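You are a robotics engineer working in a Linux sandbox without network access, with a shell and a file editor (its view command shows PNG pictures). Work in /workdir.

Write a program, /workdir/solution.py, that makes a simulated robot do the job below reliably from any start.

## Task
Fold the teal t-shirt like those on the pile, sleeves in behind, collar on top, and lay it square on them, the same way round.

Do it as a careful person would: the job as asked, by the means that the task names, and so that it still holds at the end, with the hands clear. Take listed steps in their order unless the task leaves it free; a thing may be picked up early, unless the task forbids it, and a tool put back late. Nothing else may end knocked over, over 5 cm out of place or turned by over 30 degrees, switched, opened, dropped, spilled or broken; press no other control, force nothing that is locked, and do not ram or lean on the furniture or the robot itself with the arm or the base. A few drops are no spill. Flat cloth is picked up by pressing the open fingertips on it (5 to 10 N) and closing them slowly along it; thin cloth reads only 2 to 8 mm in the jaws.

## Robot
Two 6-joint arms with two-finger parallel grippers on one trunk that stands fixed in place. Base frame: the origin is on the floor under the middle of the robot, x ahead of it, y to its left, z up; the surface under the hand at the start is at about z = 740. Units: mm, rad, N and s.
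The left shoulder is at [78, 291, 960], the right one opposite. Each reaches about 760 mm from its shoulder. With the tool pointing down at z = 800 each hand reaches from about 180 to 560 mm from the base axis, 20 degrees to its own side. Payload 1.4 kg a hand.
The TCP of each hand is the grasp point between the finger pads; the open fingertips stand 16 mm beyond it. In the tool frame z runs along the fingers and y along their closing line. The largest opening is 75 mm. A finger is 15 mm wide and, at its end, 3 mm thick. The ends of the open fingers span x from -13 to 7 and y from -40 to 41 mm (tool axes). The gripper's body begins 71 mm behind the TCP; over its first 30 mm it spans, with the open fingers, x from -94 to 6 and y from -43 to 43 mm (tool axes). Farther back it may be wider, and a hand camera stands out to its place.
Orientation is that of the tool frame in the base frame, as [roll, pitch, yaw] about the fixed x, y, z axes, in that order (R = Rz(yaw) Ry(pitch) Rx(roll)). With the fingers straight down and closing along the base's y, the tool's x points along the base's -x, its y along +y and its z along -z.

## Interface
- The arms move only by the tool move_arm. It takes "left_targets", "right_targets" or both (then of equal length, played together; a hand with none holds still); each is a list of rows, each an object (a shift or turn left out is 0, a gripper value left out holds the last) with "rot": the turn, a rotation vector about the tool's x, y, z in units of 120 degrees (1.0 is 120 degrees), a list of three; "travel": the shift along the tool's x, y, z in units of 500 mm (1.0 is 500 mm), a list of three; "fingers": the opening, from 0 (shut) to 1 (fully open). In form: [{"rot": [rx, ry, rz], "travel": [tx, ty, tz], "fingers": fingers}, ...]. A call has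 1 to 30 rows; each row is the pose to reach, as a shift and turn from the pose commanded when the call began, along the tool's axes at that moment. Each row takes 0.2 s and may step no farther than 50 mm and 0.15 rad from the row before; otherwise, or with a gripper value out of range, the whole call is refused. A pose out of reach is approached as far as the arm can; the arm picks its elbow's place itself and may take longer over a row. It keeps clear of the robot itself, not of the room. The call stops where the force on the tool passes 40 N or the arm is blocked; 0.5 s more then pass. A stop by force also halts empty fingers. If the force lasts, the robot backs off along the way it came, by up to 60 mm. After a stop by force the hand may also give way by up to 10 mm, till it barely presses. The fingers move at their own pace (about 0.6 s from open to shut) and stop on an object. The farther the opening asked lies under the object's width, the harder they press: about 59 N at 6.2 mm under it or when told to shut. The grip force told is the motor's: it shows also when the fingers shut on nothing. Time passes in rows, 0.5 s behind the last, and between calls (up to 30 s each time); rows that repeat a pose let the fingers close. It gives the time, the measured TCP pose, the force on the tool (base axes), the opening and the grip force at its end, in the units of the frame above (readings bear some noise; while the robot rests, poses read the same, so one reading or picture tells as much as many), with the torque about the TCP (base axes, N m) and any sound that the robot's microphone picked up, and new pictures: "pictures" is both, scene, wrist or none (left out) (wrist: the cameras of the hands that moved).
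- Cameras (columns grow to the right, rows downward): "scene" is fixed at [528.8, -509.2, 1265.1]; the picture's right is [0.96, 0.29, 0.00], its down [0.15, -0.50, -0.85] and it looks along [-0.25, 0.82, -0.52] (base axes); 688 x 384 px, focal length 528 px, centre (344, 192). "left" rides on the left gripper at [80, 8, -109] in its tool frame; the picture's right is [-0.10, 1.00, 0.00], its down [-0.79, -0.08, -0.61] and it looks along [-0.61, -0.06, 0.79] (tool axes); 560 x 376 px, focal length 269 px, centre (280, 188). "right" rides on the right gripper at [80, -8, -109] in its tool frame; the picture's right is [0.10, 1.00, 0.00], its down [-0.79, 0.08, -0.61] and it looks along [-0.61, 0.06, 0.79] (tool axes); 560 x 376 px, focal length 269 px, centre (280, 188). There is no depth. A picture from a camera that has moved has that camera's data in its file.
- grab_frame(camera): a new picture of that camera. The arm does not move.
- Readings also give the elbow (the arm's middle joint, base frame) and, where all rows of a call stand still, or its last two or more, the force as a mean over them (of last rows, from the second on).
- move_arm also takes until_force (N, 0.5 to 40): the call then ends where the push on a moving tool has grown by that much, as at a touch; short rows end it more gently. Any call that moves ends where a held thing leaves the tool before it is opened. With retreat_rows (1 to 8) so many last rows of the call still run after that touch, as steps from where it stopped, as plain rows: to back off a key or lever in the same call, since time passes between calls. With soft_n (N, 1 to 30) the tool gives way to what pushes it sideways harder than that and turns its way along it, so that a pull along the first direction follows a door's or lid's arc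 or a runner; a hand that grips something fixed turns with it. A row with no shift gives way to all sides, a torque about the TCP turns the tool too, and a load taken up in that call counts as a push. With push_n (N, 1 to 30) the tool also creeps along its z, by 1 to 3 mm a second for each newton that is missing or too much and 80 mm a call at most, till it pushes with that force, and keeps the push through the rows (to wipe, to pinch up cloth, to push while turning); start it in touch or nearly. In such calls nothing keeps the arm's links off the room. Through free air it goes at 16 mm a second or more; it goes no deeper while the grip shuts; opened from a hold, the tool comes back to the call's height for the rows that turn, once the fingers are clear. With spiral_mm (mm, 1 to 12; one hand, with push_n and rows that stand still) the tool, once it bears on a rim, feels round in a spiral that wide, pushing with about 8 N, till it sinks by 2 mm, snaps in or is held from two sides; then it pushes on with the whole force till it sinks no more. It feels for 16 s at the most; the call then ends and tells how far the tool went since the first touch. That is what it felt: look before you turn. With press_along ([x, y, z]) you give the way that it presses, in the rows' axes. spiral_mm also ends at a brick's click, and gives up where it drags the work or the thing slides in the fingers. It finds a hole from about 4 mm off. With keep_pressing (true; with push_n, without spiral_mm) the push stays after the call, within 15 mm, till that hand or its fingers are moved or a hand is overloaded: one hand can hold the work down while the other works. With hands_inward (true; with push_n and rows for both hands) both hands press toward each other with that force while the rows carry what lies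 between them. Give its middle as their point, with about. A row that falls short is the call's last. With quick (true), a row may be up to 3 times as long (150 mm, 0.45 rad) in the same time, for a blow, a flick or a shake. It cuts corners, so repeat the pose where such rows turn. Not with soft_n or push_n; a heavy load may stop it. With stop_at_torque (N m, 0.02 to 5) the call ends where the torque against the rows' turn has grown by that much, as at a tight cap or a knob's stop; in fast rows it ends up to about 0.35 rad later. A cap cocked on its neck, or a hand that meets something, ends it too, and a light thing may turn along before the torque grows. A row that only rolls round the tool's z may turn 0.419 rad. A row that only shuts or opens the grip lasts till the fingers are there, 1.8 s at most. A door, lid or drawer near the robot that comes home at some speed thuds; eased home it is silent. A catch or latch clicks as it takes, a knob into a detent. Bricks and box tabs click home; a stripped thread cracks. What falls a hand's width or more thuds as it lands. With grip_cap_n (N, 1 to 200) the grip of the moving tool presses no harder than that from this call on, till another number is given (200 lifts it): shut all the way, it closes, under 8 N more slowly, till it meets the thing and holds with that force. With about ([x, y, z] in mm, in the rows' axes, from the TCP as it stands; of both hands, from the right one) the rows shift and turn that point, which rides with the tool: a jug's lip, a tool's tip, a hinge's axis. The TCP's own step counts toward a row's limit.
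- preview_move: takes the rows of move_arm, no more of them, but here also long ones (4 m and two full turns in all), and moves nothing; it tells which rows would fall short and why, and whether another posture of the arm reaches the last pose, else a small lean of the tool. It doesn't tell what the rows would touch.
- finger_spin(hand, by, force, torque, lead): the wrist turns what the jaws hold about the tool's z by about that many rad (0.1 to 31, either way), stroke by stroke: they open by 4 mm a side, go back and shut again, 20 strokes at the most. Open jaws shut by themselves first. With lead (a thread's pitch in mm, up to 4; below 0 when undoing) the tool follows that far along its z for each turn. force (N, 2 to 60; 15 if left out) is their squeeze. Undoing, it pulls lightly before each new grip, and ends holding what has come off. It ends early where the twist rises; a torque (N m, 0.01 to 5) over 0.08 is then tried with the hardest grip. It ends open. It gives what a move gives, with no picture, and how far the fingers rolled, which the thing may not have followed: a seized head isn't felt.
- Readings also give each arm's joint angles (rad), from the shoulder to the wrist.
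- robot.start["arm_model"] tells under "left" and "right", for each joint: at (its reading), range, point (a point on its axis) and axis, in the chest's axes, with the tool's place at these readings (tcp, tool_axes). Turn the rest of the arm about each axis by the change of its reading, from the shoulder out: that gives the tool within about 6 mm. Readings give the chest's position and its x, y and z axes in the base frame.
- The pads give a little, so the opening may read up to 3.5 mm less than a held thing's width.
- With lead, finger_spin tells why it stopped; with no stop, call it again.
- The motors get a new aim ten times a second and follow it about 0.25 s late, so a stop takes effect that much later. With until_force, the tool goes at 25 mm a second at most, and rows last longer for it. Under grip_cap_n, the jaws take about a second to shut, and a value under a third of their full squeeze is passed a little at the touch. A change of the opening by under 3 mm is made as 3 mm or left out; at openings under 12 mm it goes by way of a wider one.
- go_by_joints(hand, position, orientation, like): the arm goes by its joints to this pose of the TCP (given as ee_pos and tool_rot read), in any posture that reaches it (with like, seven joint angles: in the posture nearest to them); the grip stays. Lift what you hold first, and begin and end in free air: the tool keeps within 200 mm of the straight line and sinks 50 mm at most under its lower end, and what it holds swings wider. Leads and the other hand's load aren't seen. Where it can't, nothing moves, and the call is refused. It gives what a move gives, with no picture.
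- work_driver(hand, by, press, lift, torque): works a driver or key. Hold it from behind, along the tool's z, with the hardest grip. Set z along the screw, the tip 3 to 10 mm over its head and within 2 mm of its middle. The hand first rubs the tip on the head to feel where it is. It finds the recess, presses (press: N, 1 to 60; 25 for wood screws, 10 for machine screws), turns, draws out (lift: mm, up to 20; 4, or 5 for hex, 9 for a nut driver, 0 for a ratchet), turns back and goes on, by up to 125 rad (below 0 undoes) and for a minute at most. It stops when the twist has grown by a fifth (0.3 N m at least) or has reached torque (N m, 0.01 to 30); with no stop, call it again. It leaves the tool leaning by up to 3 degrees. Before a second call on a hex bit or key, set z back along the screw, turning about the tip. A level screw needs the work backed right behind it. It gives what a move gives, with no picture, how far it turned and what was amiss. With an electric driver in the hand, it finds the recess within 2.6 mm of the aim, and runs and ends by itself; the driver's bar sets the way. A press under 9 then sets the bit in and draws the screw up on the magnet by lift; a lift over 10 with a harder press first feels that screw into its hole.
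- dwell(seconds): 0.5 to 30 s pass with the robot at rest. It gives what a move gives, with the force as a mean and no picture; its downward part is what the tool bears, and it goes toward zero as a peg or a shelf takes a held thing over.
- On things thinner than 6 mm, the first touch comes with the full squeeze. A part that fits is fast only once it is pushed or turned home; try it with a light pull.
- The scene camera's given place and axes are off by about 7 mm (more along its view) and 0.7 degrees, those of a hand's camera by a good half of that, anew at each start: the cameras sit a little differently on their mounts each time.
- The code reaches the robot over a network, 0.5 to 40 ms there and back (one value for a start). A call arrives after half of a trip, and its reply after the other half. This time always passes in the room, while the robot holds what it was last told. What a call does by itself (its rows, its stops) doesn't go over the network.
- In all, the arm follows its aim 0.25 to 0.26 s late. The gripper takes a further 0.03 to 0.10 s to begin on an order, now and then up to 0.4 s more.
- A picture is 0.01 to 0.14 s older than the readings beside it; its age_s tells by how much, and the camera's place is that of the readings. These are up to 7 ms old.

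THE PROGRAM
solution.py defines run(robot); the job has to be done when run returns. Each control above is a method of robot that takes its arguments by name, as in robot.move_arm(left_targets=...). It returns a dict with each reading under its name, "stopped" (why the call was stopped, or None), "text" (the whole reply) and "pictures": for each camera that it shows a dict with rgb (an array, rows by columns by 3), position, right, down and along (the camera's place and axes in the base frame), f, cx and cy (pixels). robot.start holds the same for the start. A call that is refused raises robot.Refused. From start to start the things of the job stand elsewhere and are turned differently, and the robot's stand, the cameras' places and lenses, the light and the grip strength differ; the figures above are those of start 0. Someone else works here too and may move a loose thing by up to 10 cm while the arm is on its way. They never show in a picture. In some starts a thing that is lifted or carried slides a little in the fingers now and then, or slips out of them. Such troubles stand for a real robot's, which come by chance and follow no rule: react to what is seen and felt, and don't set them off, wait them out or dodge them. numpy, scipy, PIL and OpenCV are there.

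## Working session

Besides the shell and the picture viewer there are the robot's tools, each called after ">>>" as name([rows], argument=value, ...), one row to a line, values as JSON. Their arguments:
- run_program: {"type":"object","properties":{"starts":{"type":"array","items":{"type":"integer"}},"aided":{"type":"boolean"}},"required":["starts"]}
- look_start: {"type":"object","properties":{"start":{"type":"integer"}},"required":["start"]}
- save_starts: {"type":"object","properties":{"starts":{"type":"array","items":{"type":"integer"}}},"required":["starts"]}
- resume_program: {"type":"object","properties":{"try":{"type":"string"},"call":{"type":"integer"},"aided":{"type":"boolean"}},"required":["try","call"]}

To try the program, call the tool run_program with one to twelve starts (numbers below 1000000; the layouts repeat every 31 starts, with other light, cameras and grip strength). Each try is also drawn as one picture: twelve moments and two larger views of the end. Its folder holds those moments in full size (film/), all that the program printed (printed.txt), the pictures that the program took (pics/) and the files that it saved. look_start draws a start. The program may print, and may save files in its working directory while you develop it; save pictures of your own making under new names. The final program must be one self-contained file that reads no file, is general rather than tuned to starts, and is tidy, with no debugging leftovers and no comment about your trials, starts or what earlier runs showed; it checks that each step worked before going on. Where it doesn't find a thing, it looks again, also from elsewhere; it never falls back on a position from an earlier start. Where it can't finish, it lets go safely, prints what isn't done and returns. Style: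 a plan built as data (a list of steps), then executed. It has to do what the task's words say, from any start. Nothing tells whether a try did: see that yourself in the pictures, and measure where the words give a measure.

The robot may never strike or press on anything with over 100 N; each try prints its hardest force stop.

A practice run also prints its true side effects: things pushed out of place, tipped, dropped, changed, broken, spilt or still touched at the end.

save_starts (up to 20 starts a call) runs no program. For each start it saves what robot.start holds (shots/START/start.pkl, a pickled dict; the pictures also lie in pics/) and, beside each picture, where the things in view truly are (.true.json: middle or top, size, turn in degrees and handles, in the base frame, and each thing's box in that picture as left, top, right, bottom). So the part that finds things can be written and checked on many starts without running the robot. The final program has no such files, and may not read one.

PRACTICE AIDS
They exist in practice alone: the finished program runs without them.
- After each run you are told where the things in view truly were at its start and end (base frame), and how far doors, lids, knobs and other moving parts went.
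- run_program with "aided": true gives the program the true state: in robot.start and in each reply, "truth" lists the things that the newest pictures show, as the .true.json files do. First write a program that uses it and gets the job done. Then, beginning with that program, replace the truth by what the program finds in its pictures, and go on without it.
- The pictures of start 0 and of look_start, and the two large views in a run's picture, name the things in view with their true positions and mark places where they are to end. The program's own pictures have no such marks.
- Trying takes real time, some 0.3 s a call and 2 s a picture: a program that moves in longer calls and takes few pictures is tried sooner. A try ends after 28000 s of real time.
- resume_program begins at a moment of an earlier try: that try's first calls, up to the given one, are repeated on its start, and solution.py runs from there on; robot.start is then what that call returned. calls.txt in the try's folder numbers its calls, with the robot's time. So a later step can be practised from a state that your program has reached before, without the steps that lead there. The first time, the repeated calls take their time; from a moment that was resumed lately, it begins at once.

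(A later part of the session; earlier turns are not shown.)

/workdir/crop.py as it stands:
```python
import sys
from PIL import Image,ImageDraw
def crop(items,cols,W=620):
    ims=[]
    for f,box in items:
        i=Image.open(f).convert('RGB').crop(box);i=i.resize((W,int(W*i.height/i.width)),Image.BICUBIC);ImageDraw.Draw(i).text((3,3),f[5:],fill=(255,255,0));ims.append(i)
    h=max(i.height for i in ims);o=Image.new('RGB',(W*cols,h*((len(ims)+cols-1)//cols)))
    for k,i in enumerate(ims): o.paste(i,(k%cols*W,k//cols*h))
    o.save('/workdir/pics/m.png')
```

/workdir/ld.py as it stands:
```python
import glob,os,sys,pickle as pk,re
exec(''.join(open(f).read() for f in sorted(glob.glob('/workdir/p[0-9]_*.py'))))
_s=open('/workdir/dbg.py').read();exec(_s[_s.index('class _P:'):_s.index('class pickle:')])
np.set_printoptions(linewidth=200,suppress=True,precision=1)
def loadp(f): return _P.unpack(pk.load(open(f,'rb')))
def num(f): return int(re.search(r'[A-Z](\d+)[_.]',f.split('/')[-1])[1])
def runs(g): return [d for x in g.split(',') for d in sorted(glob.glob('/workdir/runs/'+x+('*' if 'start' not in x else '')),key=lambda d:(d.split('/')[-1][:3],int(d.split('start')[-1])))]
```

```bash
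cd /workdir; cat p1_arm.py p3_move.py
```

```text
"""Fold a t-shirt like those on the pile and lay it square on them.

The shirt lies face up. Each fold is made by pinching the fold line with both hands, lifting it and
laying it down over the hanging flap, which so ends up behind. The right hand then takes the folded
shirt by its right edge and draws it onto the pile.

Units are mm and degrees. A hand's pose is [x, y, z, yaw, tilt, roll]: the place of its fingertips,
its heading, and how far the fingers lean toward that heading and to the left of it.
On a shirt, u runs from the hem to the collar and v from its middle line to the left.
"""
from collections import namedtuple

import cv2
import numpy as np
from scipy.optimize import least_squares
from scipy.spatial.transform import Rotation

TABLE = 740.0
UP = np.array([0.0, 0.0, 1.0])
HANDS = ('left', 'right')


class Trouble(Exception):
    """A step did not work and can't be put right."""


# ---------------------------------------------------------------- geometry

def toward(angle):
    return np.array([np.cos(np.radians(angle)), np.sin(np.radians(angle)), 0.0])


def bearing(vector):
    return np.degrees(np.arctan2(vector[1], vector[0]))


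def wrap(angle):
    return (angle + 180) % 360 - 180


def turn(rotation_vector):
    return Rotation.from_rotvec(np.radians(rotation_vector)).as_matrix()


def turn_between(start, end):
    return np.degrees(Rotation.from_matrix(end @ start.T).as_rotvec())


class Frame(namedtuple('Frame', 'x y angle')):
    """Axes u and v that lie on the table."""

    def at(self, u, v=0.0, height=0.0):
        return np.array([self.x, self.y, TABLE + height]) + u * toward(self.angle) + v * toward(self.angle + 90)

    def axes(self):
        return np.array([toward(self.angle)[:2], toward(self.angle + 90)[:2]])

    def to_world(self, points):
        return np.asarray(points) @ self.axes() + [self.x, self.y]

    def to_local(self, points):
        return (np.asarray(points)[..., :2] - [self.x, self.y]) @ self.axes().T


# ---------------------------------------------------------------- the arms' build

ARM_BASE = {'left': np.array([60.0, 300.0, 960.0]), 'right': np.array([60.0, -300.0, 960.0])}
UPPER_ARM, FOREARM, ELBOW_KINK, WRIST_LINK = 264.0, 252.2, 0.24, 74.0
FINGERTIP = np.array([-3.0, 0.0, 16.0])
WRIST = np.array([-44.0, 0.0, -166.4])
CAMERA = np.array([80.0, 0.0, -109.0])
FINGERS_DOWN = np.diag([-1.0, 1.0, -1.0])
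# Balls that cover an arm: link (tool, wrist, forearm, upper arm), centre in the link's axes, radius.
BALLS = np.array([
    [0, -4, 37, 1, 22], [0, -4, -37, 1, 22], [0, -81, 52, -60, 26], [0, -81, -52, -60, 26],
    [0, -1, 59, -54, 19], [0, -1, -59, -54, 19], [0, -43, 0, -155, 43], [0, 90, 0, -121, 21],
    [1, -3, 0, -9, 46], [1, -66, 0, -4, 49], [1, -2, 0, -69, 61],
    [2, -8, 0, 221, 55], [2, -24, 0, 163, 46], [2, -51, 0, 25, 93], [3, 3, 0, 172, 55]], float)
HAND_BALLS = 11
CLEARANCE = 15.0


def pose_at(point, yaw, tilt=0.0, roll=0.0):
    return np.r_[point, yaw, tilt, roll].astype(float)


def raised(poses, height):
    return {hand: pose + np.r_[height * UP, 0, 0, 0] for hand, pose in poses.items()}


def apart(poses, distance):
    """The poses shifted each to its hand's own side."""
    return {hand: pose + [0, np.sign(ARM_BASE[hand][1]) * distance, 0, 0, 0, 0] for hand, pose in poses.items()}


def tool_of(pose):
    """The TCP and the tool's axes for a pose."""
    axes = Rotation.from_euler('ZXY', [pose[3], pose[5], -pose[4]], degrees=True).as_matrix() @ FINGERS_DOWN
    return pose[:3] - axes @ FINGERTIP, axes


def pose_of(tcp, axes):
    yaw, roll, pitch = Rotation.from_matrix(axes @ FINGERS_DOWN).as_euler('ZXY', degrees=True)
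    return pose_at(tcp + axes @ FINGERTIP, yaw, -pitch, roll)


class Posture:
    """How an arm stands when its tool is at a given place."""

    def __init__(self, hand, tcp, axes):
        wrist, base = tcp + axes @ WRIST, ARM_BASE[hand]
        out = toward(bearing(wrist - base))
        across = np.array([-out[1], out[0], 0.0])

        def link(origin, lean):
            sin, cos = np.sin(lean), np.cos(lean)
            return np.array([out * cos - UP * sin, across, out * sin + UP * cos, origin]).T

        pitch = np.arctan2(axes[:, 2] @ out, axes[2, 2]) % (2 * np.pi)
        last = link(wrist, pitch)
        shoulder, knuckle = base + 20 * out, wrist - WRIST_LINK * last[:, 2]
        span = knuckle - shoulder
        length = np.linalg.norm(span)
        bend = np.arccos(np.clip((length ** 2 - UPPER_ARM ** 2 - FOREARM ** 2) / (2 * UPPER_ARM * FOREARM), -1, 1))
        lean = np.arctan2(span @ out, span[2]) - np.arctan2(FOREARM * np.sin(bend), UPPER_ARM + FOREARM * np.cos(bend))
        upper = link(shoulder, lean)
        elbow = shoulder + UPPER_ARM * upper[:, 2]
        spin = np.arctan2(np.linalg.det([last[:, 0], axes[:, 0], axes[:, 2]]), last[:, 0] @ axes[:, 0])
        self.links = np.array([np.c_[axes, tcp], last, link(elbow, lean + bend), upper])
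        self.joints = [(UP, base), (across, shoulder), (across, elbow), (across, knuckle),
                       (last[:, 0], wrist), (axes[:, 2], wrist)]
        self.slack = min(UPPER_ARM + FOREARM - length, 200 * min(
            lean + 1.5, 3.05 - bend - ELBOW_KINK, 1.536 - abs(pitch - lean - bend - ELBOW_KINK),
            1.53 - abs(np.arcsin(axes[:, 2] @ across)), 2.06 - abs(spin)))

    def balls(self):
        return np.einsum('kij,kj->ki', self.links[BALLS[:, 0].astype(int)], np.c_[BALLS[:, 1:4], np.ones(len(BALLS))])


def clearances(poses):
    """Room left to the joints' ends, the trunk, the table and the other arm."""
    room, balls, radius = [], [], BALLS[:, 4]
    for hand, pose in poses.items():
        posture = Posture(hand, *tool_of(pose))
        balls.append(posture.balls())
        x, y, z = balls[-1][:HAND_BALLS].T
        outside = np.c_[x - 154, abs(y) - 427, z - 854]
        beam = np.linalg.norm(np.maximum(outside, 0), axis=1) + np.minimum(outside.max(1), 0)
        column = np.linalg.norm([x - 44, abs(y) - 300, np.maximum(z - 968, 0)], axis=0) - 63
        room += [posture.slack, (np.minimum(beam, column) - radius[:HAND_BALLS]).min(),
                 (z - radius[:HAND_BALLS])[2:].min() - TABLE + 40]
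    if len(balls) == 2:
        room.append((np.linalg.norm(balls[0][:, None] - balls[1], axis=-1) - radius - radius[:, None]).min() + 11)
    return np.array(room)


def make_room(poses, others, shift=False, guess=None, level=False):
    """The nearest poses that leave room, and the change made.

    The hands are turned; with shift they are also moved, and with level they keep their roll."""
    hands = list(poses)
    wanted = np.array([poses[hand] for hand in hands])
    first = 0 if shift else 3
    weights = np.tile([0.03, 0.03, 0.03, 0.2, 0.1, 3.0 if level else 0.15][first:], len(hands))

    def changed(change):
        return dict(zip(hands, wanted + np.pad(change.reshape(len(hands), -1), ((0, 0), (first, 0)))))

    def lack(change):
        return np.minimum(clearances({**others, **changed(change)}) - CLEARANCE, 0)

    change = np.zeros(len(weights))
    if lack(change).any():
        offset = 5.0  # keeps the solver's first steps from being tiny
        change = least_squares(lambda x: np.r_[weights * (x - offset), lack(x - offset)],
                               (change if guess is None else guess) + offset,
                               xtol=1e-3, ftol=1e-3, max_nfev=30).x - offset
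    return changed(change), change


# ---------------------------------------------------------------- how far the readings are off

SEAT_SHIFT, SEAT_TURN = 2.6, 0.2


def _swing(axis, pivot, point):
    return np.r_[np.radians(np.cross(axis, point - pivot)), axis]


def _slide(direction):
    return np.r_[direction, 0.0, 0.0, 0.0]


def error_modes(hand, tcp, axes, point, camera=False):
    """Ways in which an arm differs from its readings, each at its usual size.

    A column tells how a point that rides on the tool shifts and turns. The first is the arm's flex
    under its own weight; then come offsets of the joints and the base, slow drifts across the table,
    and the seat of the camera."""
    joints = Posture(hand, tcp, axes).joints
    home = ARM_BASE[hand] + [420.0, 0.0, -170.0]
    home_joints = Posture(hand, home, FINGERS_DOWN).joints

    def flex(index, load):
        axis, pivot = joints[index]
        return _swing(axis, pivot, point) * (np.cross(UP, load - pivot) @ axis) / 300

    mass = tcp - 100 * axes[:, 2]
    modes = [0.56 * flex(1, joints[2][1]) + 0.33 * flex(2, mass) + 1.08 * flex(3, mass) + 2.34 * flex(4, mass)
             + _swing(np.array([0.0, -0.5, 0.0]), ARM_BASE[hand], point) + _slide([2.0, 0.0, -2.0])]
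    modes += [0.35 * flex(3, mass), 0.5 * flex(4, mass)]
    for size, joint, at_home in zip((0.4, 0.4, 0.3, 2.2, 2.0, 2.0), joints, home_joints):
        modes.append(size * (_swing(*joint, point) - _slide(_swing(*at_home, home)[:3])))
    for axis in np.eye(3):
        modes += [3 * _slide(axis), 0.3 * _swing(axis, ARM_BASE[hand], point), 0.3 * _swing(axis, tcp, point)]
        for distance in (tcp - [420.0, 0.0, 950.0]) / 200:
            modes += [0.12 * distance * _swing(axis, tcp, point), 1.2 * distance * _slide(axis)]
    modes += [camera * SEAT_SHIFT * _slide(axis) for axis in axes.T]
    modes += [camera * SEAT_TURN * _swing(axis, point, point) for axis in axes.T]
    return np.array(modes).T


MODES = 42
SCENE_MODES = np.diag([5.0, 5.0, 5.0, 0.45, 0.45, 0.45])
UNKNOWNS = {'left': slice(0, MODES), 'right': slice(MODES, 2 * MODES), 'scene': slice(2 * MODES, 2 * MODES + 6)}


class Calibration:
    """A Gaussian belief about the errors of both arms and of the scene camera."""

    def __init__(self):
        self.mean = np.zeros(2 * MODES + 6)
        self.precision = np.eye(len(self.mean))
        for flex in (0, MODES):
            self.mean[flex], self.precision[flex, flex] = 1.0, 50.0

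    def observe(self, jacobian, values, noise):
        self.precision = self.precision + jacobian.T @ jacobian / noise ** 2
        self.mean = self.mean + np.linalg.solve(self.precision, jacobian.T @ (values - jacobian @ self.mean) / noise ** 2)

    def adjust(self, hand, pose, sign):
        """The true pose for one that is read (sign 1), or the reading for a true one (sign -1)."""
        tcp, axes = tool_of(pose)
        error = sign * error_modes(hand, tcp, axes, tcp) @ self.mean[UNKNOWNS[hand]]
        return pose_of(tcp + error[:3], turn(error[3:]) @ axes)


# ---------------------------------------------------------------- moving

ROW_SHIFT, ROW_TURN, ROWS_PER_CALL = 49.0, 8.45, 30
HOVER, FULL_GAP = 22.0, 75.0


class Arms:
    """Moves the hands through true poses, allowing for the arms' errors and for how they trail."""

    def __init__(self, robot):
        self.robot, self.reply = robot, robot.start
        self.calibration = Calibration()
        self.command = {hand: self.reading(hand) for hand in HANDS}
        self.lag = {hand: np.zeros(6) for hand in HANDS}

    def reading(self, hand):
        return pose_of(*read_tool(self.reply, hand))

    def pose(self, hand):
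        return self.calibration.adjust(hand, self.reading(hand), 1)

    def gap(self, hand):
        return self.reply[hand + '_finger_gap']

    def views(self):
        return [View(name, self.reply) for name in self.reply.get('pictures') or {}]

    def trim(self, hands):
        """Takes the hands' present lag behind their command into the moves that follow."""
        for hand in hands:
            self.lag[hand] = self.reading(hand) - self.command[hand]

    def others(self, hands):
        return {hand: pose for hand, pose in self.command.items() if hand not in hands}

    def move(self, *keys, step=25.0, shift=False, level=False, hold=0, **options):
        """Goes through the keys, each a pose for the same hands. Tells whether it got to the last."""
        hands = list(keys[0])
        others, change = self.others(hands), None
        path, last = [{hand: self.command[hand] for hand in hands}], self.command
        for key in keys:
            key = {hand: self.calibration.adjust(hand, key[hand], -1) - self.lag[hand] for hand in hands}
            key = make_room(key, others, shift, level=level)[0]
            ways = np.array([key[hand] - last[hand] for hand in hands])
            count = int(max(np.linalg.norm(ways[:, :3], axis=1).max() / step, np.linalg.norm(ways[:, 3:], axis=1).max() / 7.5)) + 1
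            for share in np.arange(1, count + 1) / count:
                poses = {hand: last[hand] + share * way for hand, way in zip(hands, ways)}
                poses, change = make_room(poses, others, shift, change, level)
                path += split_step(path[-1], poses)
            last = key
        return self.play(path[1:] + path[-1:] * hold, **options)

    def grip(self, hands, opening, **options):
        return self.play([{hand: self.command[hand] for hand in hands}], fingers=opening, **options)

    def play(self, path, fingers=None, pictures=None, **options):
        for first in range(0, len(path), ROWS_PER_CALL):
            part = path[first:first + ROWS_PER_CALL]
            call = {hand + '_targets': [row(self.command[hand], poses[hand], fingers) for poses in part] for hand in part[0]}
            if pictures and first + ROWS_PER_CALL >= len(path):
                call['pictures'] = pictures
            self.reply = self.robot.move_arm(**call, **options)
            if self.reply['stopped'] or 'out of reach' in self.reply['text']:
                self.command.update({hand: self.reading(hand) for hand in part[0]})
                return False
            self.command.update(part[-1])
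        return True

    def travel(self, *keys, **options):
        """A move through free air, which may give way to the robot itself."""
        for hand in keys[0]:
            self.lag[hand] = np.zeros(6)
        return self.move(*keys, step=45.0, shift=True, **options)

    def set_down(self, poses, depth):
        """Presses the fingertips on these places by aiming so deep below them."""
        self.move(raised(poses, HOVER), step=14.0, level=True, hold=1)
        self.trim(poses)
        return self.move(raised(poses, -depth), step=14.0, level=True, hold=1)

    def let_go(self, hands, back=30.0, rise=90.0):
        """Opens the fingers a little and draws them out of the cloth along their length."""
        self.grip(hands, min(1.0, max(0.3, *(self.gap(hand) / FULL_GAP for hand in hands))))
        drawn = {}
        for hand in hands:
            pose = self.calibration.adjust(hand, self.command[hand] + self.lag[hand], 1)
            drawn[hand] = pose - np.r_[back * tool_of(pose)[1][:, 2], 0, 0, 0]
        self.move(drawn, step=20.0)
        self.move(raised(drawn, rise), step=40.0, shift=True)


def row(start, pose, fingers):
    (origin, axes), (tcp, turned) = tool_of(start), tool_of(pose)
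    target = {'travel': ((tcp - origin) @ axes / 500).tolist(), 'rot': (turn_between(axes, turned) @ axes / 120).tolist()}
    return target if fingers is None else {**target, 'fingers': float(fingers)}


def split_step(start, end):
    """The poses from start to end in steps that one row may take."""
    size = 0.0
    for hand in end:
        (origin, axes), (tcp, turned) = tool_of(start[hand]), tool_of(end[hand])
        size = max(size, np.linalg.norm(tcp - origin) / ROW_SHIFT, np.linalg.norm(turn_between(axes, turned)) / ROW_TURN)
    count = 1 if size < 1 else int(1.2 * size) + 1
    return [{hand: start[hand] + (end[hand] - start[hand]) * (index + 1) / count for hand in end} for index in range(count)]


def viewpoint(spot, yaw, distance=300.0, height=380.0):
    """The pose from which a hand's camera has a spot in the part of its picture that the fingers leave free."""
    pose = pose_at(np.zeros(3), yaw, np.degrees(np.arctan2(distance, height)) - 19)
    camera = np.r_[spot[:2], TABLE + height] - distance * toward(yaw)
    pose[:3] = camera - tool_of(pose)[1] @ (CAMERA - FINGERTIP)
    return pose
```

```bash
cd /workdir; ls runs/053_start22 | tr '\n' ' '; cat ft.py cp.py fs.py; python3 ft.py 053_start22 I | tail -30; tail -25 runs/053_start11/log.txt | cut -c1-220
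```

```text
A0_left.jpg A0_right.jpg A0_scene.jpg A1_left.jpg A1_right.jpg A1_scene.jpg A2_left.jpg A2_right.jpg A2_scene.jpg B0_right.jpg B0_scene.jpg B1_right.jpg B1_scene.jpg B2_right.jpg B2_scene.jpg C0_left.jpg C0_right.jpg C1_left.jpg C1_right.jpg C1_scene.jpg D0_left.jpg D0_right.jpg D1_left.jpg D1_right.jpg D1_scene.jpg D2_left.jpg D2_right.jpg D2_scene.jpg D3_left.jpg D3_right.jpg D3_scene.jpg D4_left.jpg D4_right.jpg D4_scene.jpg E0_left.jpg E0_right.jpg E1_left.jpg E1_right.jpg E1_scene.jpg E2_left.jpg E2_right.jpg E2_scene.jpg E3_left.jpg E3_right.jpg E3_scene.jpg E4_left.jpg E4_right.jpg E4_scene.jpg F0_left.jpg F0_right.jpg F1_left.jpg F1_right.jpg F1_scene.jpg F2_left.jpg F2_right.jpg F2_scene.jpg F3_left.jpg F3_right.jpg F3_scene.jpg F4_left.jpg F4_right.jpg F4_scene.jpg F5_left.jpg F5_right.jpg F5_scene.jpg G0_right.jpg G0_scene.jpg G1_right.jpg G1_scene.jpg G2_right.jpg G2_scene.jpg H0_right.jpg H1_left.jpg H1_right.jpg H1_scene.jpg I0_right.jpg I10_right.jpg I10_scene.jpg I11_right.jpg I11_scene.jpg I1_left.jpg I1_right.jpg I1_scene.jpg I2_right.jpg I3_right.jpg I3_scene.jpg I4_right.jpg I4_scene.jpg I5_right.jpg I5_scene.jpg I6_right.jpg I6_scene.jpg I7_right.jpg I7_scene.jpg I8_right.jpg I8_scene.jpg I9_right.jpg I9_scene.jpg J0_right.jpg J0_scene.jpg J1_right.jpg J1_scene.jpg S0_left.jpg S0_right.jpg S0_scene.jpg calls.txt film film.png fit_A1.pkl fit_A2.pkl fit_B0.pkl fit_B2.pkl fit_C0.pkl fit_C1.pkl fit_D0.pkl fit_D4.pkl fit_E4.pkl fit_F5.pkl fit_G0.pkl fit_G2.pkl fit_H1.pkl fit_I1.pkl fit_I11.pkl log.txt pics printed.txt solution.py stateA.pkl stateB.pkl stateC.pkl stateD.pkl stateE.pkl stateF.pkl stateG.pkl stateH.pkl stateI.pkl stateJ.pkl from ld import *
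for d in runs(sys.argv[1]):
  lg=open(d+'/log.txt').read();o=d[-11:]
  for st in sys.argv[2]:
    if not os.path.exists(d+f'/state{st}.pkl'): continue
    sh=loadp(d+f'/state{st}.pkl')[-1].shirt;fr,L,W=sh.box();t=re.findall(r'truth own (.*) ext (.*) neck (\S+) top (\S+) ',lg.split('END '+st)[0])[-1]
    ext=fr.to_local(np.array(eval(t[1])));ext=ext[np.argsort(np.arctan2(ext[:,1],ext[:,0]))];own=fr.to_local(np.array(eval(t[0])));nk=fr.to_local(np.array(eval(t[2])))
    f=lambda a:' '.join('%4.0f,%4.0f'%tuple(p) for p in a)
    o+=' | %s %3.0fx%3.0f a%5.1f fl%5.1f ext %s hem %s neck %s top %s'%(st,L,W,fr.angle,sh.frame.angle-fr.angle,f(ext),f(own[:2]),f([nk]),t[3][:3])
  print(o)
# cp.py RUNS TAGS cam u v z radius cols : crops round a point of the pile's frame
from cv import *
from crop import crop
it=[];a=sys.argv
for d in runs(a[1]):
    job=loadp(sorted(glob.glob(d+'/state?.pkl'))[-1])[-1];p=job.pile.box()[0].at(float(a[4]),float(a[5]),float(a[6]))
    for k in a[2].split(','):
        if '-' in k: k=k[0]+str(sorted(num(f) for f in glob.glob(f'{d}/{k[0]}*_{a[3]}.jpg'))[int(k[1:])])
        v=view(d,k,a[3]);pl,ax=v.corrected(job.arms.calibration);q=(p-pl)@ax;c=q[:2]/q[2]*v.focal+v.centre;r=float(a[7])*v.focal/q[2]
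        it.append((f'{d}/{k}_{a[3]}.jpg',tuple(int(x) for x in (c[0]-r,c[1]-.8*r,c[0]+r,c[1]+.8*r))))
crop(it,int(a[8]),min(420,1600//int(a[8])))
from ld import *
for d in runs(sys.argv[1]):
    try: C,D,E,F=[loadp(d+f'/state{s}.pkl')[-1] for s in 'CDEF']
    except Exception as e: print(d,'incomplete');continue
    s=D.shirt.lay.folded[0];lg=open(d+'/log.txt').read()
    t=re.findall(r'truth own (.*) ext (.*) neck (\S+) top (\S+) ',lg.split('END E')[0])[-1];fr=E.shirt.box()[0];nk=fr.to_local(np.array(eval(t[2])));ext=fr.to_local(np.array(eval(t[1])));far=ext[ext[:,0]>0];near=ext[ext[:,0]<0];top=t[3][:3]
    t=re.findall(r'truth own (.*) ext (.*) neck (\S+) top (\S+) ',lg.split('END F')[0])[-1];fr=F.shirt.box()[0];nf=fr.to_local(np.array(eval(t[2])))
    f=lambda a:','.join('%3.0f'%x for x in a)
    gaps=' '.join('/'.join(re.findall(r' g([\d.]+)',[l for l in lg.split('STEP '+st)[1].split('\n') if re.search(r' g\d\.',l)][0])) for st in 'DEFH' if 'STEP '+st in lg)
    print(d[-11:],'LR'[s<0],'C',f(C.shirt.numbers[:3]),'D',f(D.shirt.numbers[:3]),'|',f(D.shirt.side(s)[1:]),'E',f(E.shirt.numbers[:3]),'1st',f(E.shirt.side(s)[1:]),'2nd',f(E.shirt.side(-s)[1:]),'a%4.1f'%E.shirt.box()[0].angle,'neck %3.0f %3.0f'%(nk[1],nf[1]),'w %.0f %.0f'%(np.ptp(near[:,1]),np.ptp(far[:,1])),'top',top,gaps)
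053_start22 | I 248x218 a-31.9 fl 10.6 ext  -92, -74  118, -34   67, 138 -133,  78 hem   47,  66   61,  23 neck   97,  44 top 812
   c59 t139   | r 482,-381,746,-68,-0,11 lag 4,-2,23,-0,1,1 F-4,0,12 g48.8
   c60 t141 [I1]  | r 486,-379,745,-68,-1,12 lag 7,-0,21,-0,0,2 F-4,-1,9 g4.1
  cross [ 592.1 -348.3  -13.8] [ 595.2 -362.1  -17. ] held [-102.1  -60.2] tilt 0 n 34
   c61 t143 [I2]  | r 513,-363,860,-68,-2,19 lag -5,0,-10,-0,-1,-1 F-2,-1,-3 g4.1
   c62 t145 [I3]  | r 361,-427,873,-70,-1,19 lag 1,-1,-4,0,0,-1 F4,-0,-0 g4.1
   c63 t147 [I4]  | r 251,-468,879,-71,-1,19 lag -0,-2,-2,0,-0,-1 F3,-2,0 g4.1
   c64 t149 [I5]  | r 178,-491,813,-71,0,35 lag -1,0,1,-0,-0,-1 F1,0,2 g4.0
   c65 t151 [I6]  | r 170,-493,796,-72,-1,36 lag 0,4,1,-1,-1,0 F3,3,2 g4.0
   c66 t152   | r 170,-494,796,-71,-0,36 lag 0,3,1,-0,-0,0 F0,2,1 g22.0
   c67 t152   | r 149,-501,825,-71,-1,36 lag 2,3,-2,-1,-1,0 F1,-0,-4 g22.0
   c68 t154   | r 150,-503,904,-71,-0,36 lag 2,2,-3,-1,-1,0 F1,1,-2 g22.0
   c69 t155 [I7]  | r 246,-358,1025,-73,12,3 lag 0,2,-1,-0,0,0 F-2,-0,-3 g74.8
   c70 t159 [I8]  | r 167,-505,1021,17,9,-4 lag -0,0,-1,-0,-0,0 F-1,1,-2 g74.8
   c71 t161 [I9]  | r 174,-414,1040,-27,17,-1 lag 1,-1,2,0,0,0 F0,-1,2 g74.8
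  locate 6 [ -47.7 -394.8  -13.8  210.9   98.1  111.5  222.4   75.2   83.3] m0.76 box [ 277.1 -461.5  -13.2  229.4  184.1]
  truth own [[363, -417, 787], [352, -493, 795], [316, -424, 792], [287, -515, 793]] ext [[162, -516], [335, -572], [390, -409], [183, -353]] neck 372,-490,799 top 822.0 | piles 281,-466,-17 291,-465,-19
  END I call 71 real 1141
STEP J close
   c72 t164 [J0]  | r 151,-574,922,38,14,3 lag 1,4,-1,-0,0,0 F-1,3,-1 g74.8
   c73 t168 [J1]  | r 324,-269,936,-92,27,0 lag -1,0,-0,0,-0,0 F-3,-1,-1 g74.8
  truth own [[363, -417, 787], [352, -493, 795], [316, -424, 792], [287, -515, 793]] ext [[162, -516], [335, -572], [390, -409], [182, -353]] neck 372,-490,799 top 822.0 | piles 281,-466,-17 291,-465,-19
  END J call 73 real 1185
STEP K have it square on the pile
  truth own [[363, -417, 787], [352, -493, 795], [316, -424, 792], [287, -515, 793]] ext [[162, -516], [335, -572], [390, -409], [182, -353]] neck 372,-490,799 top 822.0 | piles 281,-466,-17 291,-465,-19
  END K call 73 real 1185
```

```bash
cd /workdir; cat dbg.py; cat p2_eye.py
```

```text
# ================= debugging wrapper (not part of the final program)
import pickle,time,base64,zlib,traceback,copy
np.set_printoptions(linewidth=200,suppress=True,precision=1)
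_log=open('log.txt','w');_N=[0];_step=[''];_cnt=[0];_T={};_t0=time.time()
def log(*a): _log.write(' '.join(str(x) for x in a)+'\n');_log.flush()
def _f(x): return ','.join('%.0f'%v for v in x)
STARTS={0: [289, 167, 989, 311, -119, 984], 1: [265, 61, 1002, 342, -197, 953], 2: [313, 112, 954, 256, -98, 1012], 3: [331, 217, 980, 272, -33, 988], 4: [322, 80, 953, 356, -169, 953], 5: [284, 177, 1017, 316, -112, 953], 6: [316, 104, 954, 296, -151, 1019], 7: [269, 44, 954, 292, -162, 1017], 8: [362, 159, 953, 320, -95, 953], 9: [265, 65, 1004, 351, -177, 953], 10: [355, 278, 952, 268, -54, 991], 11: [300, 147, 1024, 381, -186, 953], 12: [324, 227, 953, 268, -67, 1014], 13: [343, 198, 953, 320, -98, 953], 14: [345, 255, 976, 269, -49, 953], 15: [336, 210, 953, 318, -97, 953], 16: [321, 88, 954, 354, -173, 953], 17: [268, 45, 954, 296, -152, 1025], 18: [293, 160, 991, 271, -39, 954], 19: [264, 74, 979, 317, -234, 1000], 20: [377, 216, 953, 312, -117, 953], 21: [262, 81, 1016, 299, -146, 987], 22: [316, 234, 1008, 268, -43, 952], 23: [295, 156, 1009, 326, -74, 953], 24: [269, 44, 953, 381, -288, 952], 25: [290, 164, 990, 317, -102, 953], 26: [346, 248, 976, 268, -46, 953], 27: [304, 132, 952, 289, -166, 1003], 28: [272, 34, 953, 338, -204, 982], 29: [305, 139, 982, 307, -131, 953], 30: [315, 108, 953, 356, -170, 953]}
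def layout(st): return min(STARTS,key=lambda k:np.linalg.norm(np.r_[st["left_ee_pos"],st["right_ee_pos"]]-STARTS[k]))
class Spy:
    def __init__(s,r): s.r=r;s.start=r.start;s.Refused=r.Refused;s.note(r.start)
    def note(s,l):
        for t in l.get('truth') or []:
            _T['shirt' if 'own_corners' in t else ('top' if t['centre'][2]>765 else 'low') if t['name'].startswith('folded') else t['name']]=t
        for c,p in (l.get('pictures') or {}).items(): cv2.imwrite('%s%d_%s.jpg'%(_step[0],_cnt[0],c),p['rgb'][...,::-1])
        if l.get('pictures'): _cnt[0]+=1
    def __getattr__(s,n):
        def call(**k):
            l=getattr(s.r,n)(**k);_N[0]+=1;s.note(l)
            x=[t for t in l['text'].split('\n') if not t.startswith(('clock','left_','right_','chest','left joints','right joints','stops so far'))]
            if x: log('  NOTE',_N[0],x)
            return l
        return call
_play=Arms.play;WATCH=[0]
def play(s,path,fingers=None,pictures=None,**o):
    extra=(fingers==0 or isinstance(fingers,list)) and not pictures and PICS
    if extra: pictures='both'
    worst=min(clearances({**s.others(p),**p}).min() for p in path)
    r=_play(s,path,fingers,pictures,**o)
    if extra and 'left' not in path[0] and WATCH[0]: cv2.imwrite('%s%d_left.jpg'%(_step[0],_cnt[0]-1),s.robot.r.grab_frame(camera='left')['pictures']['left']['rgb'][...,::-1]);_N[0]+=1
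    log('   c%d t%.0f'%(_N[0],s.reply['clock']),'[%s%d]'%(_step[0],_cnt[0]-1) if pictures else '','TIGHT%.0f'%worst if worst<5 else '',*['| %s %s lag %s F%s g%.1f'%(h[0],_f(s.pose(h)),_f(s.reading(h)-s.command[h]),_f(s.reply[h+'_wrist_force']),s.gap(h)) for h in path[0]])
    return r
Arms.play=play
_loc=Job.locate
def locate(s,views,guess,others):
    f=_loc(s,views,guess,others);log('  locate',len(views),f.numbers,'m%.2f'%f.match,*(['box',np.r_[f.box()[0],f.box()[1:]]] if len(f.lay.folded)==2 else []))
    pickle.dump((views,guess,s.arms.calibration,others,f),open('fit_%s%d.pkl'%(_step[0],_cnt[0]-1),'wb'))
    return f
Job.locate=locate
_und=Job.undisturbed
def und(s,v):
    r=_und(s,v);log('  undisturbed',r);return r
Job.undisturbed=und
_pm=pile_moved
def pile_moved(job):
    log('  pile in place',flower_in_place(job.arms.views(),job.pile,job.arms.calibration));r=_pm(job);log('  pile moved',r)
    if PICS and WATCHING: job.arms.travel({'left':viewpoint(job.pile.box()[0].at(0,60),-80,470,230)});WATCH[0]=1
    return r
WATCHING=globals().get('WATCHING',0)
class _P:
    @staticmethod
    def pack(o):
        if isinstance(o,(Frame,Lay)): return (type(o).__name__,[_P.pack(x) for x in o])
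        if isinstance(o,(Job,Arms,Shape,Calibration,View)): return (type(o).__name__,{k:_P.pack(v) for k,v in o.__dict__.items() if k not in('robot','reply')})
        if isinstance(o,(list,tuple)): return (type(o).__name__,[_P.pack(x) for x in o])
        return ('raw',o)
    @staticmethod
    def unpack(x):
        k,v=x
        if k=='raw': return v
        if k in('list','tuple'): return {'list':list,'tuple':tuple}[k](_P.unpack(y) for y in v)
        if k in('Frame','Lay'): return globals()[k](*[_P.unpack(y) for y in v])
        o=globals()[k].__new__(globals()[k]);o.__dict__.update({a:_P.unpack(b) for a,b in v.items()});return o
class pickle:
    import pickle as p
    dump=staticmethod(lambda o,f:pickle.p.dump(_P.pack(o),f));loads=staticmethod(lambda b:_P.unpack(pickle.p.loads(b)))
_perform=Job.perform;Job.perform=lambda s,a:a(s)
def _wrap(i,name,fn):
    def step(job):
        _step[0]='ABCDEFGHIJK'[i];_cnt[0]=0;log('STEP',_step[0],name)
        try: _perform(job,fn)
        except Exception as e: log('  FAILED',traceback.format_exc() if not isinstance(e,Trouble) else e);raise
        finally:
            t=_T.get('shirt')
            if t: log('  truth own',np.array(t['own_corners'],int).tolist(),'ext',np.array(t['corners'],int)[:,:2].tolist(),'neck',_f(t['neck']),'top',t['top_z'],'| piles',*[_f(_T[k]['centre'][:2]+[_T[k]['yaw']+90]) for k in('top','low') if k in _T])
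        j=copy.copy(job);j.flat_views=[];j.earlier_calibration=job.arms.calibration
        pickle.dump((job.arms.reply['clock'],list(job.arms.reply['right_ee_pos']),i+1,_N[0],j),open('state%s.pkl'%_step[0],'wb'));log('  END',_step[0],'call',_N[0],'real %.0f'%(time.time()-_t0))
    return name,step
def run(robot):
    _step[0]='S';spy=Spy(robot);job=Job(spy);first=0
    for b in STATES:
        clock,pos,i,n,j=pickle.loads(zlib.decompress(base64.b64decode(b)))
        if abs(clock-robot.start['clock'])<.5 and np.allclose(pos,robot.start['right_ee_pos'],atol=1):
            j.arms.robot=spy;j.arms.reply=robot.start;job.__dict__.update(j.__dict__);first=i;_N[0]=n
    assert first or robot.start['clock']<1
    if 'variant' in globals(): log('  variant',variant(layout(robot.start) if not first else None))
    execute(job,[_wrap(i,*s) for i,s in enumerate(PLAN)][first:LAST])


# ---------------------------------------------------------------- pictures

FLOWER_U, FLOWER_AREA = 323.6, 3950.0
LEAF = np.array([-54.6, -11.0])
FINGER_ENDS = np.array([[5.2, -39.4, 16.0], [5.2, 39.4, 16.0]])


class View:
    """One picture, reduced to the cloth's edges against the wood and to the colours of its print."""

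    def __init__(self, name, reply):
        picture = reply['pictures'][name]
        self.name = name
        self.place = np.array(picture['position'], float)
        self.axes = Rotation.from_matrix(np.array([picture[key] for key in ('right', 'down', 'along')]).T).as_matrix()
        self.focal, self.centre = picture['f'], np.array([picture['cx'], picture['cy']])
        self.modes = SCENE_MODES if name == 'scene' else error_modes(name, *read_tool(reply, name), self.place, True)
        red, green, blue = cv2.GaussianBlur(picture['rgb'].astype('f4'), (0, 0), 1.0).transpose(2, 0, 1)
        self._find_edges(red, green, blue)
        self._find_print(red, green, blue)
        self.fingertips = None
        if name != 'scene' and reply[name + '_finger_gap'] > 74:
            self.fingertips = self._find_fingertips(picture['rgb'], *read_tool(reply, name))

    def _rays(self, pixels):
        return np.c_[(pixels + 0.5 - self.centre) / self.focal, np.ones(len(pixels))]

    def _find_edges(self, red, green, blue):
        cool = (green + blue) / 2 - red
        share = 2 * cool / (red + green + blue + 15)
        teal = (share > 0.2) & (green > 0.8 * blue) & (blue > 0.7 * green)
        wood = (share < -0.14) & (green > 1.08 * blue) & (red > green)
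        rims = cv2.findContours((cool > 0).astype('u1'), cv2.RETR_LIST, cv2.CHAIN_APPROX_NONE)[0]
        pixels = np.vstack([np.zeros((0, 2), int)] + [rim[::3, 0] for rim in rims if len(rim) > 40])
        pixels = pixels[((pixels > 4) & (pixels < np.array(cool.shape[::-1]) - 5)).all(1)]

        def sample(image, at):
            return image[np.rint(at[:, 1]).astype(int), np.rint(at[:, 0]).astype(int)]

        slope = np.stack([sample(part, pixels) for part in np.gradient(cool)[::-1]], 1)
        steep = np.linalg.norm(slope, axis=1) + 1e-6
        inward = slope / steep[:, None]
        good = sample(teal, pixels + 4 * inward) & sample(wood, pixels - 4 * inward) & (steep > 2)
        pixels = pixels - inward * np.clip(sample(cool, pixels) / steep, 0, 1.5)[:, None]
        self.edge_rays = self._rays(pixels[good])
        outward = np.c_[-inward[good], (inward[good] * self.edge_rays[:, :2]).sum(1)]
        self.edge_normals = outward / np.linalg.norm(outward, axis=1)[:, None]

    def _find_print(self, red, green, blue):
        total = red + green + blue + 15
        pink = ((red - green) / total > 0.015) & ((blue - green) / total > -0.02)
        pink = cv2.morphologyEx(pink.astype('u1'), cv2.MORPH_OPEN, np.ones((3, 3)))
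        leafy = ((green - blue) / total > 0.045) & ((green - red) / total > -0.012) & (red > 0.95 * blue)
        grey = np.ptp([red, green, blue], axis=0) < 0.09 * total
        self.blooms, self.prints = [], []
        for rim in cv2.findContours(pink, cv2.RETR_EXTERNAL, cv2.CHAIN_APPROX_NONE)[0]:
            if len(rim) < 40:
                continue
            self.blooms.append(self._rays(rim[:, 0]))
            bloom = cv2.drawContours(np.zeros_like(pink), [rim], 0, 1, -1)
            light = np.median(green[bloom > 0])
            reach = cv2.distanceTransform(1 - bloom, cv2.DIST_L2, 3) < 0.4 * np.ptp(rim[:, 0], axis=0).max()
            labels = cv2.connectedComponents((leafy & (green > 0.7 * light)).astype('u1'))[1]
            near = labels[reach & (labels > 0)]
            if not len(near):
                continue
            leaf = labels == np.bincount(near).argmax()
            around = cv2.dilate(bloom | leaf, np.ones((9, 9))) > 0
            border = around[[0, -1]].any() or around[:, [0, -1]].any()
            if not border and (around & grey & (green < 0.55 * light)).sum() < 5:
                self.prints.append((self.blooms[-1], self._rays(np.argwhere(leaf)[:, ::-1])))

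    def _find_fingertips(self, rgb, tcp, axes):
        """Where the open fingers' ends seem to lie in the tool's x and y, or None."""
        seat, into_tool, found = (self.place - tcp) @ axes, axes.T @ self.axes, []
        for end in FINGER_ENDS:
            ray = (end - seat) @ into_tool
            left, top = np.rint(ray[:2] / ray[2] * self.focal + self.centre).astype(int) - 24
            window = cv2.resize(rgb[top:top + 49, left:left + 49].astype('f4'), None, fx=3, fy=3)
            colour = np.ptp(cv2.GaussianBlur(window, (0, 0), 1.5), axis=2)
            grey = cv2.morphologyEx((colour < 0.55 * np.median(colour[:40])).astype('u1'), cv2.MORPH_OPEN, np.ones((7, 7)))
            count, labels, sizes, _ = cv2.connectedComponentsWithStats(grey)
            if count < 2:
                return None
            rows, columns = np.nonzero(labels == 1 + sizes[1:, cv2.CC_STAT_AREA].argmax())
            apex = (np.array([[columns[rows < rows.min() + 6].mean(), rows.min()]]) - 1) / 3 + [left, top]
            ray = into_tool @ self._rays(apex)[0]
            found.append(seat[:2] + ray[:2] * (end[2] - seat[2]) / ray[2])
        return np.array(found)

    def corrected(self, calibration):
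        return self.moved(self.modes @ calibration.mean[UNKNOWNS[self.name]])

    def moved(self, error):
        return self.place + error[:3], turn(error[3:]) @ self.axes

    def flowers(self, calibration, height):
        """The flowers that show whole, taken to lie at this height: their rays and the frames they stand for."""
        place, axes = self.corrected(calibration)
        found = []
        for rim, leaf in self.prints:
            bloom = cv2.moments(cast(place, rim @ axes.T, TABLE + height)[0].astype('f4'))
            if not 0.6 < bloom['m00'] / FLOWER_AREA < 1.5:
                continue
            middle = np.array([bloom['m10'], bloom['m01']]) / bloom['m00']
            points, depth = cast(place, leaf @ axes.T, TABLE + height)
            leaf = np.average(points, axis=0, weights=depth ** 3)
            if not 0.8 < np.linalg.norm(leaf - middle) / np.linalg.norm(LEAF) < 1.2:
                continue
            rays = (np.c_[[middle, leaf], [TABLE + height] * 2] - place) @ axes
            angle = wrap(bearing(leaf - middle) - bearing(LEAF))
            found.append((rays / rays[:, 2:], Frame(*(middle - FLOWER_U * toward(angle)[:2]), angle)))
        return found


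def seat_cameras(calibration, views):
    """Learns how the hands' cameras sit from where they show the fingertips."""
    for hand in HANDS:
        seen = [view.fingertips for view in views if view.name == hand and view.fingertips is not None]
        if len(seen) < 3:
            continue
        rays = np.repeat(FINGER_ENDS - CAMERA, 2, 0)
        shifts = np.c_[np.tile(np.eye(2), (2, 1)), -rays[range(4), [0, 1, 0, 1]] / rays[:, 2]]
        jacobian = np.zeros((4, len(calibration.mean)))
        jacobian[:, UNKNOWNS[hand]][:, -6:] = np.c_[SEAT_SHIFT * shifts, SEAT_TURN * np.radians(np.cross(rays, shifts))]
        calibration.observe(jacobian, (FINGER_ENDS[:, :2] - np.median(seen, axis=0)).ravel(), 0.8)


def read_tool(reply, hand):
    return np.array(reply[hand + '_ee_pos'], float), Rotation.from_euler('xyz', reply[hand + '_tool_rot']).as_matrix()


def cast(place, rays, level):
    """Where rays from a place meet a level, and their depth there."""
    depth = (level - place[2]) / np.minimum(rays[:, 2], -1e-3)
    return place[:2] + depth[:, None] * rays[:, :2], depth


# ---------------------------------------------------------------- the shirt's shape

BODY_HALF, CREASE = 166.5, 90.0
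SLEEVE = [(262.6, 166.3), (247.3, 203.5), (335.7, 260.0), (345.7, 250.6), (401.7, 152.4)]
COLLAR = [(436.5, 66.0), (449.6, 53.0), (441.0, 41.0), (435.5, 20.0)]
NECK_U, COLLAR_U, SHOULDER_SLOPE = 434.0, 446.0, 0.403
SIDES = LEFT, RIGHT = 1, -1

# How the shirt lies: which sides are folded behind, the u of its near end, how thick it is, how round its
# edges are, how high its print lies, and how far its near end and its print may be from where they are expected.
Lay = namedtuple('Lay', 'folded end thickness radius print_height end_doubt print_doubt')
FLAT = Lay((), 0.0, 4.0, 2.0, 4.0, 0.1, 6.0)
ONE_SIDE = {side: Lay((side,), 0.0, 10.0, 5.0, 14.0, 6.0, 4.0) for side in SIDES}
STRIP = Lay(SIDES, 4.0, 16.0, 8.0, 22.0, 8.0, 3.0)
BUNDLE = Lay(SIDES, 208.0, 26.0, 11.0, 30.0, 20.0, 3.0)
PILE = Lay(SIDES, 217.0, 36.0, 8.0, 36.0, 8.0, 3.0)
ON_PILE = Lay(SIDES, 212.0, 66.0, 11.0, 72.0, 5.0, 2.0)


class Shape:
    """A shirt's outline on the table.

    Its numbers are the frame of the hem's middle and, for the left and the right side, the u of the
    near end and the crease's distance from the middle line at the near end and at the shoulder."""

    def __init__(self, lay, frame):
        self.lay = lay
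        self.numbers = np.r_[frame, [lay.end, CREASE, CREASE] * 2].astype(float)
        self.match = 0.0

    def with_numbers(self, numbers):
        shape = Shape(self.lay, self.frame)
        shape.numbers = np.array(numbers)
        return shape

    def moved_to(self, frame):
        return self.with_numbers(np.r_[frame, self.numbers[3:]])

    @property
    def frame(self):
        return Frame(*self.numbers[:3])

    def side(self, side):
        return self.numbers[3:6] if side == LEFT else self.numbers[6:9]

    def crease(self, side, u):
        end, near, far = self.side(side)
        return near + (far - near) * (u - end) / (428.0 - end)

    def outline(self):
        """Its corners, clockwise from the near left one."""
        halves = []
        for side in SIDES:
            end, near, far = self.side(side)
            if side in self.lay.folded:
                corners = [(end, near), (COLLAR[0][0] - SHOULDER_SLOPE * (far - COLLAR[0][1]), far)]
            else:
                corners = [(end, BODY_HALF)] + SLEEVE
            halves.append(np.array(corners + COLLAR) * [1, side])
        return self.frame.to_world(np.vstack([halves[0], [(NECK_U, 0.0)], halves[1][::-1]]))

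    def marks(self):
        return self.frame.to_world([(FLOWER_U, 0.0), LEAF + (FLOWER_U, 0.0)])

    def middle(self):
        return self.frame.at((self.lay.end + COLLAR_U) / 2)[:2]

    def doubt(self):
        return np.r_[200.0, 200.0, 30.0, np.tile([self.lay.end_doubt, 20.0, 20.0], 2)]

    def plausible(self):
        """Whether its creases and its near end are about where this way of lying has them."""
        ends = [self.side(side)[0] - self.lay.end for side in SIDES]
        creases = [self.side(side)[1:].mean() - CREASE for side in self.lay.folded]
        return np.abs(ends + creases).max() < 45

    def box(self):
        """The frame at the middle of a shirt with both sides folded, along its creases; its length and width."""
        (left_end, left_near, left_far), (right_end, right_near, right_far) = self.side(LEFT), self.side(RIGHT)
        near = self.frame.at((left_end + right_end) / 2, (left_near - right_near) / 2)
        far = self.frame.at(COLLAR_U, (left_far - right_far) / 2)
        width = (left_near + left_far + right_near + right_far) / 2
        return Frame(*(near + far)[:2] / 2, bearing(far - near)), np.linalg.norm(far - near), width


def edge_points(view, place, axes, lay):
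    """A view's edges as points of the outline, allowing for its thickness and roundness."""
    rays, normals = view.edge_rays @ axes.T, view.edge_normals @ axes.T
    level = TABLE + np.where(normals[:, 2] > 0, lay.thickness - lay.radius, lay.radius) + lay.radius * normals[:, 2]
    points, depth = cast(place, rays, level)
    flat = np.linalg.norm(normals[:, :2], axis=1)[:, None]
    return points + normals[:, :2] / flat * lay.radius * (1 - flat), normals[:, :2] / flat, rays, depth


def nearest_edges(points, facing, outline):
    """For each point the nearest edge that faces the same way: its index, the place on it, its normal, the distance."""
    steps = np.roll(outline, -1, 0) - outline
    lengths = np.linalg.norm(steps, axis=1) + 1e-9
    normals = np.c_[-steps[:, 1], steps[:, 0]] / lengths[:, None]
    offsets = points[:, None] - outline
    along = np.clip((offsets * steps).sum(2) / lengths ** 2, 0, 1)
    distance = np.linalg.norm(offsets - along[..., None] * steps, axis=2) + 1e3 * (facing @ normals.T < 0.6)
    edge, each = distance.argmin(1), np.arange(len(points))
    return edge, along[each, edge], normals[edge], distance[each, edge]


def fit_shape(views, guess, calibration, others):
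    """Fits a shape, and the cameras' errors with it, to the views. Gives the shape and the new calibration.

    Edges that belong to the other shapes are left out. The shape's match is the share of the edges
    near it that lie on its outline."""
    count, shared = len(guess.numbers), len(calibration.mean)
    own = np.tile([0.7, 0.7, 0.7, 0.15, 0.15, 0.15], len(views))
    start = np.r_[guess.numbers, calibration.mean, 0 * own]
    prior = np.diag(np.r_[guess.doubt(), np.ones(shared), own] ** -2.0)
    belief = slice(count, count + shared)
    prior[belief, belief] = calibration.precision
    state, lay = start.copy(), guess.lay
    flowers = [view.flowers(calibration, lay.print_height) for view in views]
    usable = [clear_of(view, calibration, others) for view in views]
    for scale in (30, 20, 12, 8, 5, 3, 3, 2, 2, 2):
        shape = guess.with_numbers(state[:count])
        outline, marks = shape.outline(), shape.marks()
        nudged = [shape.with_numbers(shape.numbers + 0.01 * step) for step in np.eye(count)]
        outline_slope = np.stack([other.outline() - outline for other in nudged], -1) / 0.01
        marks_slope = np.stack([other.marks() - marks for other in nudged], -1) / 0.01
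        hessian, gradient, gaps = prior.copy(), prior @ (state - start), []
        for index, view in enumerate(views):
            columns = np.r_[np.arange(shared)[UNKNOWNS[view.name]] + count, count + shared + 6 * index + np.arange(6)]
            modes = np.c_[view.modes, np.eye(6)]
            place, axes = view.moved(modes @ state[columns])
            points, facing, rays, depth = (part[usable[index]] for part in edge_points(view, place, axes, lay))
            edge, along, normals, gap = nearest_edges(points, facing, outline)
            gaps.append(gap)
            misses = ((points - outline[edge]) * normals).sum(1)
            along = along[:, None, None]
            slopes = (1 - along) * outline_slope[edge] + along * np.roll(outline_slope, -1, 0)[edge]
            noise = np.hypot(1.5 * depth / view.focal * np.linalg.norm(rays, axis=1) / -rays[:, 2], 2 + lay.radius / 2)
            weights = (gap < max(3 * scale, 15)) / (noise ** 2 * (1 + (gap / max(scale, lay.radius / 2)) ** 2))
            for flower, frame in flowers[index]:
                if np.linalg.norm(frame.at(FLOWER_U)[:2] - marks[0]) < 70:
                    flower = np.repeat(flower @ axes.T, 2, 0)
                    seen, far = cast(place, flower, TABLE + lay.print_height)
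                    rays, depth = np.r_[rays, flower], np.r_[depth, far]
                    normals, misses = np.r_[normals, np.eye(2), np.eye(2)], np.r_[misses, (seen[::2] - marks).ravel()]
                    slopes = np.r_[slopes, np.repeat(marks_slope, 2, 0)]
                    weights = np.r_[weights, [lay.print_doubt ** -2.0] * 4]
            shifts = np.c_[normals, -(normals * rays[:, :2]).sum(1) / rays[:, 2]]
            by_camera = np.c_[shifts, np.radians(np.cross(depth[:, None] * rays, shifts))]
            jacobian = np.c_[-np.einsum('ni,nik->nk', normals, slopes), by_camera @ modes]
            columns = np.r_[np.arange(count), columns]
            hessian[np.ix_(columns, columns)] += jacobian.T @ (weights[:, None] * jacobian)
            gradient[columns] += jacobian.T @ (weights * misses)
        state -= np.linalg.solve(hessian, gradient)
    shape, gaps = guess.with_numbers(state[:count]), np.concatenate(gaps)
    shape.match = (gaps < 6 + lay.radius / 2).sum() / ((gaps < 120).sum() + 10)
    learned = Calibration()
    learned.mean, learned.precision = state[belief], np.linalg.inv(np.linalg.inv(hessian)[belief, belief])
    return shape, learned


def clear_of(view, calibration, shapes):
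    """Which of a view's edges are near enough to use and belong to none of these shapes."""
    place, axes = view.corrected(calibration)
    rays = view.edge_rays @ axes.T
    clear = rays[:, 2] < -0.3 * np.linalg.norm(rays, axis=1)
    for shape in shapes:
        points, facing = edge_points(view, place, axes, shape.lay)[:2]
        clear &= nearest_edges(points, facing, shape.outline())[3] > 18
    return clear


def edges_in_place(views, shape, calibration, others):
    """Whether most of the edges in these views lie on the shape's outline."""
    gaps = []
    for view in views:
        clear = clear_of(view, calibration, others)
        points, facing = edge_points(view, *view.corrected(calibration), shape.lay)[:2]
        gaps += list(nearest_edges(points[clear], facing[clear], shape.outline())[3])
    return len(gaps) > 30 and np.median(gaps) < 12


def flower_in_place(views, shape, calibration):
    """Whether one of these views shows a good part of the shape's flower where it should be."""
    for view in views:
        place, axes = view.corrected(calibration)
        for rays in view.blooms:
            rim = cast(place, rays @ axes.T, TABLE + shape.lay.print_height)[0]
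            large = cv2.contourArea(rim.astype('f4')) > 0.3 * FLOWER_AREA
            if large and np.linalg.norm(rim - shape.marks()[0], axis=1).max() < 64:
                return True
    return False
```

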